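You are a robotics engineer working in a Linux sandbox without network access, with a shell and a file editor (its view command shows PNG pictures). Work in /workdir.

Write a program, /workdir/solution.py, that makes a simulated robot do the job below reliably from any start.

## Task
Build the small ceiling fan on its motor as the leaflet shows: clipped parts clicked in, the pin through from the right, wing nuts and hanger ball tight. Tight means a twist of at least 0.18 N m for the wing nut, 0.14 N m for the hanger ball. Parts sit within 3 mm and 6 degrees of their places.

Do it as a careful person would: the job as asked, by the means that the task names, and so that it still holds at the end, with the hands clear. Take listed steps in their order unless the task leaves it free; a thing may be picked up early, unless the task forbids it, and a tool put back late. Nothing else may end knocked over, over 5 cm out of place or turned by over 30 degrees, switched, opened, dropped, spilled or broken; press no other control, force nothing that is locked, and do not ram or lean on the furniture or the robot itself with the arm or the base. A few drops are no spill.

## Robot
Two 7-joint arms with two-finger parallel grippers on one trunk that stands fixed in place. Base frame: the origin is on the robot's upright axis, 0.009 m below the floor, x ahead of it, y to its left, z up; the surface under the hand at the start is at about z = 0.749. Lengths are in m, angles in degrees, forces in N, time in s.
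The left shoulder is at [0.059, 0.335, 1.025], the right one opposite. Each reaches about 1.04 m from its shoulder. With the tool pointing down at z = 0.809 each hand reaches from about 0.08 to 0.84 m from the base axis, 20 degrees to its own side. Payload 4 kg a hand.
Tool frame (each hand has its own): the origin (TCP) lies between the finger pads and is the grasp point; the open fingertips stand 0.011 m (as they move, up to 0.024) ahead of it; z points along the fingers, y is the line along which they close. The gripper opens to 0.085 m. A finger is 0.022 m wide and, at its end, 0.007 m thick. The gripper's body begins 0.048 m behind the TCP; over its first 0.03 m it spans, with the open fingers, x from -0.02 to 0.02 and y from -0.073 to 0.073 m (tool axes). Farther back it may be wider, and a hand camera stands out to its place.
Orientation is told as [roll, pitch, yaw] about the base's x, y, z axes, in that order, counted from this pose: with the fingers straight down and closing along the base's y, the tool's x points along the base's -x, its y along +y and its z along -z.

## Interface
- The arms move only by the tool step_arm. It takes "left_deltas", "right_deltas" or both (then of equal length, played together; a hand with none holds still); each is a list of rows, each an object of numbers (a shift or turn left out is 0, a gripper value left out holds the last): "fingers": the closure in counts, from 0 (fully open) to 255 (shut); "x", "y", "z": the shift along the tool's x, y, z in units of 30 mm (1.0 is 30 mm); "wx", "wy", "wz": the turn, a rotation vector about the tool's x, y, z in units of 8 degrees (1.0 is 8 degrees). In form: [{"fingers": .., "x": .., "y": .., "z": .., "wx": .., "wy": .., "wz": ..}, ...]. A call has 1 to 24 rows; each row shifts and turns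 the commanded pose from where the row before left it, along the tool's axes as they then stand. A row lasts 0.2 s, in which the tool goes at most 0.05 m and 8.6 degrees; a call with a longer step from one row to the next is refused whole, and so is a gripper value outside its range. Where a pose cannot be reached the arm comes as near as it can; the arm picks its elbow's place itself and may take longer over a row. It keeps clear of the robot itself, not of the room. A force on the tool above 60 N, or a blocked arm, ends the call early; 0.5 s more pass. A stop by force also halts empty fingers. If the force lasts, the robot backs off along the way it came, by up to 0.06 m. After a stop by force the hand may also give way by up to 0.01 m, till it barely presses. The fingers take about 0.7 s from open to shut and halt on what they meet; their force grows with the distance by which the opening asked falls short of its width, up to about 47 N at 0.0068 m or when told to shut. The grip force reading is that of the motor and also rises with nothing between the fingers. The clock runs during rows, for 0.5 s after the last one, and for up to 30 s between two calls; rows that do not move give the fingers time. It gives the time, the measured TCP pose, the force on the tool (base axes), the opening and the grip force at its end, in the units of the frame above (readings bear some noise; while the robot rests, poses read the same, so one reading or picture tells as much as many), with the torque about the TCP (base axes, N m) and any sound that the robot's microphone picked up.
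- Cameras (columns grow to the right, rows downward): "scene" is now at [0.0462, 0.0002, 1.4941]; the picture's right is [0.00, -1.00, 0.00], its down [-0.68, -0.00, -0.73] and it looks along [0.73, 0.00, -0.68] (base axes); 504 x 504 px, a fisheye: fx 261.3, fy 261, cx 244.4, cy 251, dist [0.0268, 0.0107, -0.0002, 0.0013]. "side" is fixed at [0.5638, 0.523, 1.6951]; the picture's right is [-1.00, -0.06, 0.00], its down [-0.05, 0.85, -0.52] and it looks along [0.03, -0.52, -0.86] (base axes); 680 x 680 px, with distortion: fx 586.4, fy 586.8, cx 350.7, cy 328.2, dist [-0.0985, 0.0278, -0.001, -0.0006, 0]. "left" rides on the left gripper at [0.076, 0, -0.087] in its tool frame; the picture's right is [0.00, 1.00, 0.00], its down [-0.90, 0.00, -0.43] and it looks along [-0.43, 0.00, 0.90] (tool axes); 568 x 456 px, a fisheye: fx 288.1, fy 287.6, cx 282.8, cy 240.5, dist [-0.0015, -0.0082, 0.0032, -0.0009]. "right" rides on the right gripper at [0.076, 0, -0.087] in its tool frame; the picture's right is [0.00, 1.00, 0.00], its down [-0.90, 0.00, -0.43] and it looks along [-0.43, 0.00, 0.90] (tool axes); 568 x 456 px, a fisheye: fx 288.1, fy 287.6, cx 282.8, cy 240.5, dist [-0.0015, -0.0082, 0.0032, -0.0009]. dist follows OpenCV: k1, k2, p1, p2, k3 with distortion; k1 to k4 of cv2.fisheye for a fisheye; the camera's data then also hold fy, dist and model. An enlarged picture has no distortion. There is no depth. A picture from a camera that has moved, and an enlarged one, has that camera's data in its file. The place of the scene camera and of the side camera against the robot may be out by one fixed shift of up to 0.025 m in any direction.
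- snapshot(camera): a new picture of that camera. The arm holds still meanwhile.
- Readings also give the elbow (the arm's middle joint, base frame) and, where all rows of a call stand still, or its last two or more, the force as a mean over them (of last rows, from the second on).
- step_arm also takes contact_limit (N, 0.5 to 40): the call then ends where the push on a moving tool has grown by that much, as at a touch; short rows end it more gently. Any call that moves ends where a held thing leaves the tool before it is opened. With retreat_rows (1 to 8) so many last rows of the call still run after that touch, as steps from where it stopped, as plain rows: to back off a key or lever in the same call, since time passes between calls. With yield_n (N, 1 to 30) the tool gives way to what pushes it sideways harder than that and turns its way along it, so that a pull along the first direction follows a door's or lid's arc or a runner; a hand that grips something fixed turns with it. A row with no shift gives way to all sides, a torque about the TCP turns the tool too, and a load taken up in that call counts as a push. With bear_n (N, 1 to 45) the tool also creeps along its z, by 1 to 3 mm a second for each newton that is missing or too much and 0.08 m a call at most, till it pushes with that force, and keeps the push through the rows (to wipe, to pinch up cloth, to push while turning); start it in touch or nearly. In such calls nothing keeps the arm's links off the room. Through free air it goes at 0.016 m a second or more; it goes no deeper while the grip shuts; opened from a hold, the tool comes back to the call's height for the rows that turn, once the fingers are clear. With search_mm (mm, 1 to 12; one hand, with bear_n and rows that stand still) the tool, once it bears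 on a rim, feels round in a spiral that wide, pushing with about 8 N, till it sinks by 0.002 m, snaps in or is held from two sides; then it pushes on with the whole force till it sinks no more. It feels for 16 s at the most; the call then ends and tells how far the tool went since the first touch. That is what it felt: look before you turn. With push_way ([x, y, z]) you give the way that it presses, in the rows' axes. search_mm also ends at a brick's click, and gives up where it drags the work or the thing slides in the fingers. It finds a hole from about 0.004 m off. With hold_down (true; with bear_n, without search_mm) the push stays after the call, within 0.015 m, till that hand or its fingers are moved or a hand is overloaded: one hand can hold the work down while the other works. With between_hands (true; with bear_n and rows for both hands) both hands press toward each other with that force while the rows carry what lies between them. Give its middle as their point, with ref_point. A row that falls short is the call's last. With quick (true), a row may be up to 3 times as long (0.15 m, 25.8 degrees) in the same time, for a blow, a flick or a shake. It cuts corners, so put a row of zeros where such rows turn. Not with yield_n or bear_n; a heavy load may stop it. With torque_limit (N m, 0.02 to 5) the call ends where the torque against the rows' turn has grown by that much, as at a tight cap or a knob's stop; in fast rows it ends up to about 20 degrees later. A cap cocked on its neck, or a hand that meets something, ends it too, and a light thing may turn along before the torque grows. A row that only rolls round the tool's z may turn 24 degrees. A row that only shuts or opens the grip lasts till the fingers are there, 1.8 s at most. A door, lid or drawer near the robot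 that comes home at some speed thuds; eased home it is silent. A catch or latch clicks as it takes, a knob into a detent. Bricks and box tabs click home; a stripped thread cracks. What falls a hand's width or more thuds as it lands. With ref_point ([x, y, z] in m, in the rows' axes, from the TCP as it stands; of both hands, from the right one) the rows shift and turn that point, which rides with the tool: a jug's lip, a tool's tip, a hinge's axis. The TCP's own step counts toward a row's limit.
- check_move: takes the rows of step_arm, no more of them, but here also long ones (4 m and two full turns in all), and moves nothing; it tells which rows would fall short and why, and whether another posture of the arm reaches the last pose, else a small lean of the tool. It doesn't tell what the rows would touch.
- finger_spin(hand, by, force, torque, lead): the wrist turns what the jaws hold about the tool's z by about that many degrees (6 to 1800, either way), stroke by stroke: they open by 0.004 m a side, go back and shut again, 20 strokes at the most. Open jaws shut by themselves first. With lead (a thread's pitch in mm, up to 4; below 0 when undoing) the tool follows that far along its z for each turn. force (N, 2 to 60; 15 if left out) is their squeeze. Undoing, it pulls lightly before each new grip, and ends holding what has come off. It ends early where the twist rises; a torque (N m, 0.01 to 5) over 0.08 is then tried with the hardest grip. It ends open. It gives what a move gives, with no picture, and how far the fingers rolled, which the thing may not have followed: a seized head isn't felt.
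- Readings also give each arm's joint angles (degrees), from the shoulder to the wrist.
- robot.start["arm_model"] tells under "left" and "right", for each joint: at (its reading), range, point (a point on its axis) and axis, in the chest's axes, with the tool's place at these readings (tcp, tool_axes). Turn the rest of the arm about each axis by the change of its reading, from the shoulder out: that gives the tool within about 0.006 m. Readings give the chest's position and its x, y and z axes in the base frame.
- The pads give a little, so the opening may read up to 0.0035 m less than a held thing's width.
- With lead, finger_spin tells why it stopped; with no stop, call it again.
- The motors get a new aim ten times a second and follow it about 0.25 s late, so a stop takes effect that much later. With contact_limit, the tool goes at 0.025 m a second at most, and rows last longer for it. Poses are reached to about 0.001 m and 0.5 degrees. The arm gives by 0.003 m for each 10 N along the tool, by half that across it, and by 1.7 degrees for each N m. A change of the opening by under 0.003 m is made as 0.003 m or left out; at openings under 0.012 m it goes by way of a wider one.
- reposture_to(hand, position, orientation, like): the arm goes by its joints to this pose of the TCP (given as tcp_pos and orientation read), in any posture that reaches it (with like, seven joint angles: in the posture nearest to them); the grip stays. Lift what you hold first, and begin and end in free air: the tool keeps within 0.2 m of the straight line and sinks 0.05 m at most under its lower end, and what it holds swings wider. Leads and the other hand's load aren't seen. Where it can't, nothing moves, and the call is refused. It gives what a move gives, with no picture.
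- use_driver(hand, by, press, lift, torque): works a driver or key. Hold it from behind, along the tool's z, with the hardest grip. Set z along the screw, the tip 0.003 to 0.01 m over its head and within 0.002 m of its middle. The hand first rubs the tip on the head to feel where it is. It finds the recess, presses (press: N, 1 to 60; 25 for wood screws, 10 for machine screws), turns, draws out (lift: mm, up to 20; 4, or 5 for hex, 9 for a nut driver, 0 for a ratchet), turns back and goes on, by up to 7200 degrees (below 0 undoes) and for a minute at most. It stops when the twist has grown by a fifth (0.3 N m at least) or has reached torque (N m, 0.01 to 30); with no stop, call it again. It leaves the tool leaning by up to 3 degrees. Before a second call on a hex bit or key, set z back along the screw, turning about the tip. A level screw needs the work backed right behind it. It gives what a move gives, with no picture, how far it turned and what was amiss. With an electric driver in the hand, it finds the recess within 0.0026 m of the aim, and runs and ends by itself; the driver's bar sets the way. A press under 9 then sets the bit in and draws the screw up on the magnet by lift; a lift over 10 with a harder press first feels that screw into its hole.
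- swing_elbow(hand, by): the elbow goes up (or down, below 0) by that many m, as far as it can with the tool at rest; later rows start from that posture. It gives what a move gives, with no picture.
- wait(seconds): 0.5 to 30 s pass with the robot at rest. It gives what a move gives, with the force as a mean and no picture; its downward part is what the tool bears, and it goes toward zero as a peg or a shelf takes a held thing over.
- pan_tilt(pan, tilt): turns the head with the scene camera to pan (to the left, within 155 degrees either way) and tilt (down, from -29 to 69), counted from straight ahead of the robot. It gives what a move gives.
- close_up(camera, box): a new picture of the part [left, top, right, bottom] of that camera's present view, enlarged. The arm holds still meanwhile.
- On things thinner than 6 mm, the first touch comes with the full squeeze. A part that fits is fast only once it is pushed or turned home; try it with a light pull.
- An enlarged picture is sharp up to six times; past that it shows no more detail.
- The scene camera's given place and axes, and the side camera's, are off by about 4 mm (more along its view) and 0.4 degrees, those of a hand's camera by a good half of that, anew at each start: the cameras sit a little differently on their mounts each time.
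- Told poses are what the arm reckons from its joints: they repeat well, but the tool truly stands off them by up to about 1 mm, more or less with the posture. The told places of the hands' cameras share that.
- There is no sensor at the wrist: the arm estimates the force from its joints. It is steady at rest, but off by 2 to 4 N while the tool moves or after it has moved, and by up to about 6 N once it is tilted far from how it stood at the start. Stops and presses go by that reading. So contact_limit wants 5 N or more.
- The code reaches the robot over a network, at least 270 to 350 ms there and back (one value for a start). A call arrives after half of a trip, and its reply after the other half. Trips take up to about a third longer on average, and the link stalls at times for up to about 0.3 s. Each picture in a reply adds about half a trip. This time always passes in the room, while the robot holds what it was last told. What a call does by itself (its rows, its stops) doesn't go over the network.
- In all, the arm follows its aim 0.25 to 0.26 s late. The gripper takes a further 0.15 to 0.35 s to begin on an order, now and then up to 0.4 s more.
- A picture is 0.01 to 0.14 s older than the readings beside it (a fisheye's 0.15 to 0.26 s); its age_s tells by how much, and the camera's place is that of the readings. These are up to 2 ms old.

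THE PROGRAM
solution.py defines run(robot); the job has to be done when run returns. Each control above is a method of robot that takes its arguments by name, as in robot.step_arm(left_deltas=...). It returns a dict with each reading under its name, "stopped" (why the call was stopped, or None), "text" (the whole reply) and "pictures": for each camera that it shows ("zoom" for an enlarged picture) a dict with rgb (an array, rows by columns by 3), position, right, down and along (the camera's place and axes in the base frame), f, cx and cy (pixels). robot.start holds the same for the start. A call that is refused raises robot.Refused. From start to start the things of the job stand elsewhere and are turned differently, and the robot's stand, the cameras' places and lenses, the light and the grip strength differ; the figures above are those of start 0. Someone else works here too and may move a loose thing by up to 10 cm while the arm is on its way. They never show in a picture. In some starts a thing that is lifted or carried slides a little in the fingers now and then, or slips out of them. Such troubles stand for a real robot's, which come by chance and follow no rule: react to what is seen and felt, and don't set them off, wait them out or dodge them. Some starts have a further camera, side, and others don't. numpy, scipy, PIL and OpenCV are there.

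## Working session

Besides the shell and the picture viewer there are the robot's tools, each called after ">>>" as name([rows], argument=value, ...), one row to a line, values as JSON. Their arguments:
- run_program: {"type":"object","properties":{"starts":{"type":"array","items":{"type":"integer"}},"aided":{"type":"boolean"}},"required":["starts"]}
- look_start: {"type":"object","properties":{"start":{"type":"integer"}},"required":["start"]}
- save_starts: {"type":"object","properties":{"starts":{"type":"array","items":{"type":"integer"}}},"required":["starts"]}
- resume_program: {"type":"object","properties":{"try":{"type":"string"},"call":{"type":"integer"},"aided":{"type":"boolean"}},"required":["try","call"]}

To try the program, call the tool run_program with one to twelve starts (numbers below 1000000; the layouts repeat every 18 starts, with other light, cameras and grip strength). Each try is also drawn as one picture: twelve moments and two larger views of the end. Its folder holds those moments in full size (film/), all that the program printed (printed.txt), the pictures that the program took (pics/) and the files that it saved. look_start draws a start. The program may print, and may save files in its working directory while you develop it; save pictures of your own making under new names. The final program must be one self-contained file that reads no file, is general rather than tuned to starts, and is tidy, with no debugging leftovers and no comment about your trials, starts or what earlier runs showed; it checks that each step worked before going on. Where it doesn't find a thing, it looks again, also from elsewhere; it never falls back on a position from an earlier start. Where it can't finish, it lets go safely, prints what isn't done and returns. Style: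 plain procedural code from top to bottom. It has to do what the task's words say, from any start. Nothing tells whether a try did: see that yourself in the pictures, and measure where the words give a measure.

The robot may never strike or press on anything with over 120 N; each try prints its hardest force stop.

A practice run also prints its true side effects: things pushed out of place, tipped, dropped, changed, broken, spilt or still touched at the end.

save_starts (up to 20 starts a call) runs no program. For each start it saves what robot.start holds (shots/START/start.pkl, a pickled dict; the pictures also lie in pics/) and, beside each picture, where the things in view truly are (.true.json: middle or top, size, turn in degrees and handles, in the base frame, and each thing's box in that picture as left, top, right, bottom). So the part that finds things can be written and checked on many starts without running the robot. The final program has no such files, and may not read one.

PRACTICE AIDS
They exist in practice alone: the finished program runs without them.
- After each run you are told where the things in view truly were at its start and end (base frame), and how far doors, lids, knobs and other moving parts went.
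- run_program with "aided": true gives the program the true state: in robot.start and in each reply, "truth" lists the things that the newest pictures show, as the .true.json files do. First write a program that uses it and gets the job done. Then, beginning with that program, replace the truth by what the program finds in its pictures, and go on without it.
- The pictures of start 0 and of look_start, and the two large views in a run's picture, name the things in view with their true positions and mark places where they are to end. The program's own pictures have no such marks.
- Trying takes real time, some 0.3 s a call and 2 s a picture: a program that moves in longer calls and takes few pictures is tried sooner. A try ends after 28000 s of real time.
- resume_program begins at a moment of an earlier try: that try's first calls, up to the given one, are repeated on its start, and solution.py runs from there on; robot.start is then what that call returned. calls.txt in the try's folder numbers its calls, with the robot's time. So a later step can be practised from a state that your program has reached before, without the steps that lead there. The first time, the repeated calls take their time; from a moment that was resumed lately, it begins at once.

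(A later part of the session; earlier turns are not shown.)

```bash
cd /workdir/dev; cat p6_move.py x_dev.py; cat ../S ../L ../K build.sh
```

```text
# ---------------------------------------------------------------- moving clear of things

def all_but(thing):
    return [rival for rival in STATE["things"] if rival is not thing]


def cloud_of(name, pose):
    return moved(pose, PARTS[name]["model"]["cloud"])


def obstacles(things):
    fixed = [moved(STATE[key], model["cloud"]) for key, model in (("motor", MOTOR), ("bench", JIG), ("leaflet", LEAFLET))]
    return np.concatenate(fixed + [cloud_of(thing["name"], thing["pose"]) for thing in things])


def height_map(points, spread):
    """A function that tells how high the points rise within the spread of any places."""
    def cells(places):
        return tuple(np.moveaxis(np.clip(places[..., :2] / 5 + 300, 0, 599).astype(int), -1, 0))

    heights = np.full((600, 600), STATE["bench"][2, 3], np.float32)
    np.maximum.at(heights, cells(points), points[:, 2].astype(np.float32))
    heights = cv2.dilate(heights, cv2.getStructuringElement(cv2.MORPH_ELLIPSE, (2 * int(spread / 5) + 1,) * 2))
    return lambda places: heights[cells(places)]


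def room(points, pose, width, most=10.0):
    """How near the gripper comes to any of the points, up to the given distance."""
    local, boxes = moved(inverse(pose), points), gripper_boxes(width)
    local[:, 1] = abs(local[:, 1])
    lows, highs = boxes[:, 0::2], boxes[:, 1::2]
    local = local[np.all((local > lows.min(0) - most) & (local < highs.max(0) + most), 1)][:, None]
    return np.sqrt(np.sum((local - np.clip(local, lows, highs)) ** 2, 2).min(initial=most ** 2))


def swing_over(hand, goal, width):
    """Swings the arm round its shoulder, over all that stands in the way; gives the pose above the goal."""
    load = STATE["load"]
    body = np.concatenate([gripper_points(opening(hand), 5), gripper_points(width, 5)])
    if load and load["hand"] == hand:
        body = np.concatenate([body, cloud_of(load["thing"]["name"], inverse(load["pose"]))[::7]])
    twist = read(hand, "joint angles")[6] * (1 if hand == "right" else -1)
    start, end = to_polar(hand, tool(hand), twist), to_polar(hand, goal, posture(hand, goal)[3])
    course = np.linspace(start, end, 80)
    if "bench" in STATE:
        points = np.array([moved(from_polar(hand, values), body) for values in course])
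        heights = height_map(obstacles(all_but(load and load["thing"])), 20)(points)
        lifts = (np.maximum(heights, STATE["bench"][2, 3] + 40) + 20 - points[..., 2]).max(1)
        course[:, 2] = np.maximum(course[:, 2], (course[:, 2] + lifts)[lifts > 0].max(initial=0))
    poses = [from_polar(hand, values) for values in course]
    path = line(tool(hand), poses[0])
    for pose, following in zip(poses, poses[1:]):
        if len(line(path[-1], following)) > 1:
            path += line(path[-1], pose)
    sweep(hand, path + poses[-1:], 20)
    note("   joints", hand, read(hand, "joint angles").round(), np.round(posture(hand, poses[-1])[:4]), "minbend %.0f" % posture(hand, np.array(poses))[2].min())
    return poses[-1]


def travel(hand, goal, then=(), width=None):
    """Takes the hand to the goal and on along further poses; the fingers take their opening before it comes down.

    An arm that has twisted itself up on the way is first straightened out in free air.
    """
    width = opening(hand) if width is None else width
    above = swing_over(hand, goal, width)
    joints = read(hand, "joint angles")
    if joints[5] < 0 or abs(joints[2]) > 75 or gap(tool(hand), above)[1] > 5:
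        note("UNTANGLE")
        free_air = standby(hand, 0)
        swing_over(hand, free_air, width)
        reposture(hand, free_air)
        above = swing_over(hand, goal, width)
    if gap(tool(hand), above)[0] > 30 or gap(tool(hand), above)[1] > 10:
        raise Failed("the arm fell short")
    if abs(width - opening(hand)) > 1.5 and not STATE["load"]:
        fingers(hand, width)
    sweep(hand, [within_reach(hand, pose) for pose in (above, goal, *then)], 5)


def standby(hand, aside):
    """A pose high above the bench, so many degrees out to the hand's own side."""
    facing = heading(STATE["bench"][:3, 0]) if "bench" in STATE else 0
    return from_polar(hand, [facing + (aside if hand == "left" else -aside), 440, 1040, 0, 0, 0])


def park(hand):
    if gap(tool(hand), standby(hand, 70))[0] > 70:
        travel(hand, standby(hand, 70))


# ---------------------------------------------------------------- looking

MOUNT = shift(76, 0, -87) @ turn(Y * -25.36) @ turn(Z * 90)


def zoom(hand, point, half):
    """An enlarged picture from the hand's camera that shows so many mm to either side of the point."""
    call("wait", seconds=0.5)
    lens = STATE["start"]["pictures"][hand]
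    local = moved(inverse(tool(hand) @ MOUNT @ STATE["correction"][hand]), point)
    middle = [lens["cx"], lens["cy"]] + lens["f"] * np.radians(between(local, Z)) * unit(local[:2])
    radius = np.clip(lens["f"] * np.arctan(half / np.linalg.norm(local)), 44, 160)
    middle = np.clip(middle, radius, np.array(lens["rgb"].shape[1::-1]) - 1 - radius)
    reply = call("close_up", camera=hand, box=[int(v) for v in (*middle - radius, *middle + radius)])
    view = view_of(reply["pictures"]["zoom"], STATE["correction"][hand])
    return view | {"camera": hand, "gripper": [moved(tool(hand), gripper_solid(opening(hand)))]}


OUTLOOKS = np.array([(slant, side, aside) for slant in span(55, 5) for side in span(120, 15) for aside in (0, 10, 20)])
STANCES = np.array([turn(Z * side) @ turn(Y * (slant + aside)) @ turn(Z * 90) @ DOWN for slant, side, aside in OUTLOOKS])
SIGHTLINES = np.array([(turn(Z * side) @ turn(Y * slant))[:3, 2] for slant, side, _ in OUTLOOKS])


def sightline(slant, bearing):
    """The direction from a thing to a camera, with the bearing counted in the bench's frame."""
    return (STATE["bench"] @ turn(Z * bearing) @ turn(Y * slant))[:3, 2]


def viewpoint(hand, point, distance, direction=Z):
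    """An easy, safe pose from which the camera sees the point from about this direction, and its cost."""
    outward = turn(Z * heading(point - shoulder(hand)))
    poses = STANCES.copy()
    poses[:, :3, 3] = SIGHTLINES * distance
    poses = shift(*point) @ outward @ poses @ inverse(MOUNT)
    costs = (strain(hand, poses) + (between(moved(outward, SIGHTLINES), direction) / 15) ** 2
             + np.sum((OUTLOOKS[:, 1:] / [110, 30]) ** 2, 1))
    points = obstacles(STATE["things"])[::3]
    for index in np.argsort(costs)[:np.isfinite(costs).sum()]:
        pose = poses[index]
        if moved(pose, gripper_points(85))[:, 2].min() > STATE["bench"][2, 3] + 40 and room(points, pose, 85, 26) > 25:
            return pose, costs[index]
    return None, np.inf


def look(hand, point, distance, half, direction=Z):
    pose, _ = viewpoint(hand, point, distance, direction)
    if pose is None:
        raise Failed("there is no place to look from")
    park(other(hand))
    travel(hand, pose, width=85)
    return zoom(hand, point, half)


def look_twice(thing):
    """Two close views of the thing, from directions well apart in which little hides it."""
    name, radius, middle = thing["name"], PARTS[thing["name"]]["radius"], middle_of(thing["name"], thing["pose"])
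    hand, points, options = nearer_hand(middle), cloud_of(name, thing["pose"])[::20] + 2 * Z, []
    blockers = np.concatenate(fixed_solids() + [solid_of(rival) for rival in all_but(thing)])
    for way in [sightline(slant, bearing) for slant in (15, 30, 45) for bearing in range(0, 360, 45)]:
        pose, cost = viewpoint(hand, middle, 230 + radius, way)
        if cost < 50:
            eye = (pose @ MOUNT)[:3, 3]
            cost += between(way, Z) / 30 + 15 * hidden(eye, points, blockers).mean()
            options.append((way, cost + STATE["random"].uniform(0, STATE["failures"]), eye - middle))
    if not options:
        raise Failed(f"the {name} cannot be looked at")
    first = min(options, key=second)
    last = min(options, key=lambda option: option[1] + (min(between(option[2], first[2]) - 40, 0) / 8) ** 2)
    return [look(hand, middle, 230 + radius, 20 + radius, option[0]) for option in (first, last)]


def nearer_hand(point):
    """The hand that looks at this point more easily, with a liking for the one that is already out."""
    return min(STATE["hands"], key=lambda hand: np.linalg.norm(point - shoulder(hand))
               + 0.4 * np.linalg.norm(point - tool(hand)[:3, 3]))


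def set_motor(pose):
    STATE["motor"] = shift(*pose[:3, 3]) @ turn(Z * heading(pose[:3, 0]))
    STATE["bench"] = STATE["motor"] @ shift(0, 0, -MOTOR_HEIGHT)


def find_motor():
    """Looks round with the head till it sees the motor."""
    for pan, tilt in ((0, 48), (-40, 48), (40, 48), (-20, 40), (20, 40), (-75, 48), (75, 48), (0, 56)):
        call("pan_tilt", pan=pan, tilt=tilt)
        picture = call("close_up", camera="scene", box=[134, 141, 354, 361])["pictures"]["zoom"]
        view = view_of(picture) | {"camera": ("scene", pan, tilt)}
        motor, score = match_motor(view, 795)
        if score > 0.45:
            set_motor(motor)
            STATE["leaflet"] = match_leaflet(view)
            return view
    raise Failed("the motor is nowhere in sight")


def measure_motor(hand):
    """Looks at the motor from four sides, which also tells how the hand's camera truly sits."""
    views = [look(hand, STATE["motor"][:3, 3], 290, 160)]
    heights = STATE["motor"][2, 3] + np.array(span(30))
    motor, _ = max((match_motor(views[0], height) for height in heights), key=second)
    motor, _ = fit(MOTOR, motor, views, [9, 9, 20, 0.3, 0.3, 5], 4)
    views += [look(hand, motor[:3, 3], 290, 115, sightline(*way)) for way in ((40, 95), (30, 180), (40, -95))]
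    motor, correction, support = calibrate(views, motor)
    if support < 0.25:
        raise Failed("the motor could not be measured")
    STATE["correction"][hand] = correction
    return motor


def survey():
    """Finds all loose things anew in pictures of the whole bench, from other sides too while any is missing."""
    things, views = [thing for thing in STATE["things"] if thing["fitted"] or nearest_seat(thing)[1] < np.inf], []
    known, random = len(things), STATE["random"]
    for number in range(3):
        direction = sightline(25 * bool(number or STATE["failures"] > 3), random.uniform(90, 270))
        middle = STATE["bench"] @ shift(*random.uniform([10, -30], [50, 30]))
        places = [moved(middle, [x * (-1) ** row, 400 - 225 * row, 0]) for row in range(5) for x in (-150, 0, 150)]
        views += [look(nearer_hand(place), place, 420, 190, direction) for place in places]
        STATE["leaflet"], _ = fit(LEAFLET, STATE["leaflet"] @ shift(-5), views, [15, 15, 0.01, 0.01, 0.01, 3], 20)
        things += take_stock(views[-len(places):], things)
        note("stock", number, [(thing["name"], round(thing["merit"], 2)) for thing in things[known:]], "MISSING", [name for name in PARTS if missing(name, things)])
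        if not any(missing(name, things) for name in PARTS):
            break
    STATE.update(things=things, surveyed=True)
    for thing in things[known:]:
        refit(thing, views)


def refit(thing, views, slack=(4, 4, 6, 6, 6, 6), reach=4.0):
    """Fits the thing anew to those of the views that show it, and gives the support."""
    name, middle = thing["name"], middle_of(thing["name"], thing["pose"])
    views = sorted((view for view in views if in_picture(view, project(view, middle))),
                   key=lambda view: np.linalg.norm(view["pose"][:3, 3] - middle))[:4] or views[:1]
    blockers = fixed_solids() + [solid_of(rival) for rival in all_but(thing)]
    thing["pose"], support = fit(PARTS[name]["model"], thing["pose"], views, slack, reach, blockers=blockers)
    return support


def about(point, rotation):
    return shift(*point) @ turn(rotation) @ shift(*-point)


def settled(name, pose):
    """The pose, laid exactly into the rest that it is close to. A lying nut is levelled at its lower wing."""
    kind, middle, floor, dip = PARTS[name], middle_of(name, pose), STATE["bench"][2, 3], 0
    if name == "pin":
        pose = pose @ turn(X * -heading(pose[2, [2, 1]]))
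    if name == "wing nut" and abs(pose[2, 2]) < 0.7:
        pose, dip = pose @ turn(Z * heading(-pose[2])), min(18 * abs(pose[2, 1]), 4.8)
    for rest in kind["rests"] if name != "blade" else ():
        up = pose[:3, :3] @ rest[2, :3]
        for perch in (0, kind["perch"]):
            rise = floor + perch + middle_of(name, rest)[2] - middle[2]
            if between(up, Z) < {"pin": 3, "wing nut": 13}.get(name, 8) and -4 < -rise < 2:
                return shift(0, 0, rise - dip * (abs(rest[2, 2]) < 0.1)) @ about(middle, swing(up, Z)) @ pose
    return shift(0, 0, max(floor - cloud_of(name, pose)[:, 2].min(), -dip)) @ pose


def inspect(thing):
    """Measures a thing from two sides; it is struck off where it is not there."""
    name, middle, views = thing["name"], middle_of(thing["name"], thing["pose"]), look_twice(thing)
    hunches = [thing["pose"] @ spin for spin in ROUND[:12 if name == "wing nut" and thing["pose"][2, 2] > 0.9 else 1]]
    on_seat = np.isfinite(nearest_seat(thing)[1])
    thing["pose"], merit = recognise(name, views, evidence_for(name, views[0], all_but(thing)) * (not on_seat),
                                     project(views[0], middle), 12, cloud_of(name, thing["pose"])[:, 2].min(), hunches)
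    support = refit(thing, views, reach=2)
    note("inspect", name, on_seat, merit, support, middle_of(name, thing["pose"]) - middle, "low", cloud_of(name, thing["pose"])[:, 2].min() - STATE["bench"][2, 3], "tilt", between(thing["pose"][:3, 2], Z))
    keep("insa", views[0], [thing]), keep("insb", views[1], [thing])
    if support < 0.27 and not thing["fast"]:
        STATE.update(things=all_but(thing), surveyed=False)
        raise Failed(f"the {name} is not where it was")
    if name in ("capacitor", "terminal block") and not on_seat:
        find_top(thing, views[0]["camera"])
    thing["sure"] = True


def find_top(thing, hand):
    """Turns a block's pose so that its z points out of the face with the screws or the print."""
    name, marks = thing["name"], []
    poses = [thing["pose"], thing["pose"] @ about(PARTS[name]["middle"], X * 180)]
    for pose in poses:
        top, normal = pose @ shift(*2 * PARTS[name]["middle"]), pose[:3, 2]
        if normal[2] < -0.5:
            marks.append(0.0)
            continue
        view = look(hand, top[:3, 3], 230, 30, unit(normal + 1.1 * Z))
        grid = np.dstack([*np.meshgrid(np.linspace(-3.5, 3.5, 20), np.linspace(-11, 11, 60)), np.zeros((60, 20))])
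        tones = np.log(sample(view["rgb"], project(view, moved(top, grid))) + 8)[..., 2]
        mark = np.mean(np.std(tones - ndimage.gaussian_filter1d(tones, 8, axis=0), axis=0))
        facing = normal @ unit(view["pose"][:3, 3] - top[:3, 3])
        note("top", name, mark, facing)
        marks.append(np.log(mark / 0.035) * np.clip(facing - 0.1, 0, 0.4))
    thing["pose"] = poses[int(np.argmax(marks))]


import pickle, time, glob, traceback, os
np.set_printoptions(suppress=True, precision=2, linewidth=250)
TN={'small blade':'blade','blade clamp':'clamp','short downrod':'downrod','clevis pin':'pin','yoke cover':'yoke cover','ceiling canopy':'canopy','wing nut':'wing nut'}
DEV = {"calls": 0, "clock": 0}
def _fmt(a):
    if isinstance(a, (float, np.floating)): return "%.2f" % a
    if isinstance(a, (tuple, list)): return "(" + " ".join(_fmt(x) for x in a) + ")"
    if isinstance(a, dict): return "{" + " ".join(f"{k}:{_fmt(v)}" for k, v in a.items()) + "}"
    return str(a)
def note(*a):
    with open("log.txt", "a") as f: print("%d t%.0f" % (DEV["calls"], DEV["clock"]), *map(_fmt, a), file=f)
def extra(r): return {k: r[k] for k in r if k not in STATE['start'] and k not in ('truth', 'pictures', 'stopped') and 'joints allow' not in k and 'mean force' not in k and 'stops so far' not in k and 'stopped in' not in k}
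_call = call
def call(name, **arguments):
    DEV["calls"] += 1
    r = _call(name, **arguments)
    DEV["clock"] = r.get("clock", DEV["clock"]); DEV["last"] = name
    if r.get("stopped") and "contact_limit" not in arguments: note("STOPPED", name, r["stopped"])
    if "truth" in r: DEV["truth"] = r["truth"]
    for k in r:
        if "sound" in k or "heard" in k: note("SOUND", k, r[k])
    return r
def keep(tag, view, things=(), models=()):
    im = np.ascontiguousarray(view['rgb'][:, :, ::-1].clip(0, 255).astype('uint8'))
    items = [(PARTS[t["name"]]["model"], t["pose"]) for t in things] + list(models)
    for i, (model, pose) in enumerate(items):
        s, o = seen_edges(model, pose, view, [moved(p, m["faces"]) for j, (m, p) in enumerate(items) if j != i])
        for p, k in zip(project(view, moved(pose, model['points'][s])), o): cv2.circle(im, tuple((p * 16).round().astype(int).tolist()), 10, (0, 0, 255) if k else (0, 255, 255), -1, cv2.LINE_AA, 4)
    for t in things:
        c = [(np.linalg.norm(e := middle_of(t["name"], t["pose"]) - 1000 * np.array(q["centre"])), e, q.get("tilt"), q.get("yaw")) for q in DEV.get("truth", []) if TN.get(q["name"]) == t["name"]]
        if c and tag[-1] != "a":
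            c = min(c, key=lambda x: x[0]); note("   err" + "!!!" * int(c[0] > 2.5), tag, t["name"], c[1], "tilt %.0f/%s" % (between(t["pose"][:3, 2], Z), c[2]))
    cv2.imwrite("k%04d_%s.jpg" % (DEV["calls"], tag), im)
def checkpoint(tag, move=None):
    if DEV["last"] == "close_up": call("wait", seconds=0.5)
    if move: DEV["move"] = move
    note("== CHECKPOINT", tag)
    state = {k: v for k, v in STATE.items() if k != "robot"}
    state["start"] = state["start"] | {"pictures": {k: v | {"rgb": np.broadcast_to(0, v["rgb"].shape[:2] + (0,))} for k, v in state["start"]["pictures"].items()}}
    pickle.dump((state, DEV), open("ck_%d_%.1f.pkl" % (DEV["calls"], DEV["clock"]), "wb"))
def show(h, r, tag=''): note(tag, r['stopped'], tool(h)[:3, 3], read(h, 'contact_force'), read(h, 'torque'), 'w%.1f' % opening(h), extra(r))
def which():
    for f in glob.glob('/workdir/shots/*/start.pkl'):
        if np.allclose(pickle.load(open(f,'rb'))['right_tcp_pos'], STATE['start']['right_tcp_pos'], atol=3e-4): return int(f.split('/')[-2])
_run = run
def run(robot):
    t0 = time.time()
    try:
        if "arm_model" in robot.start and robot.start["clock"] < 1: _run(robot)
        else:
            best = None
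            for f in sorted(glob.glob("/workdir/runs/*/ck_*.pkl")):
                dt = abs(float(f[:-4].split("_")[-1]) - robot.start["clock"])
                if dt < 3:
                    state, dev = pickle.load(open(f, "rb"))
                    e = dt + sum(1000 * np.abs(np.array(state["reading"][h + "_tcp_pos"]) - robot.start[h + "_tcp_pos"]).sum() for h in HANDS)
                    if best is None or e <= best[0]: best = (e, f, state, dev)
            STATE.update(best[2], robot=robot, reading=robot.start); DEV.update(best[3]); note("resumed", best[0], best[1])
            globals().get("experiment", assemble)()
    except BaseException:
        note(traceback.format_exc())
    note("real time", time.time() - t0, "cpu", time.process_time())
#!/bin/bash
# S run-prefix : short summary of each start of a run
for d in $(ls -dv /workdir/runs/${1}*); do echo "## $(basename $d) fitted $(grep -c FITTED $d/log.txt) | $(tail -1 $d/printed.txt) | $(tail -1 $d/log.txt)"; grep -E "FAILED|CAUGHT|WIDE|UNTANGLE|STOPPED|thud|crack|short|Error|MISSING \([a-z]|!!!|search" $d/log.txt | grep -v "torque grew\|row 1 .*held thing" | sed "s,; the commanded pose is now the measured one,," | cut -c1-${W:-150} | head -${N:-14}; done
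#!/bin/bash
# L [run-prefix] : log of a run (default the newest)
d=$(ls -d /workdir/runs/${1}* | tail -1); cat $d/log.txt $d/printed.txt | sed "s,stopped in row [0-9]* (.* hand): the force on the tool changed.*as far along as the tool got,TOUCH," | sed "s,the torque grew by the amount asked,TORQUE,; s,; the commanded pose is now the measured one,,; s,stopped in row,row," | cut -c1-${W:-330}
#!/bin/bash
# K run-prefix cols size patterns... : sheet of kept pictures
d=$(ls -d /workdir/runs/${1}* | tail -1); c=$2; s=$3; shift 3; cd $d; python3 /workdir/dev/sheet.py /workdir/my/a.png $c $s $(for p in "$@"; do ls k$p*.jpg; done)
#!/bin/bash
cd /workdir/dev; cat p[0-9]*.py "$@" > ../solution.py; python3 -m py_compile ../solution.py
```

```bash
cd /workdir/dev; sed -i 's|np.log(mark / 0.035)|np.log(mark / 0.08)|' p6_move.py; ./build.sh x_dev.py; df -h /workdir | tail -1; du -sh /workdir/runs
```

```text
/dev/vda        252G  3.2G   78G   4% /
1.6G	/workdir/runs
```

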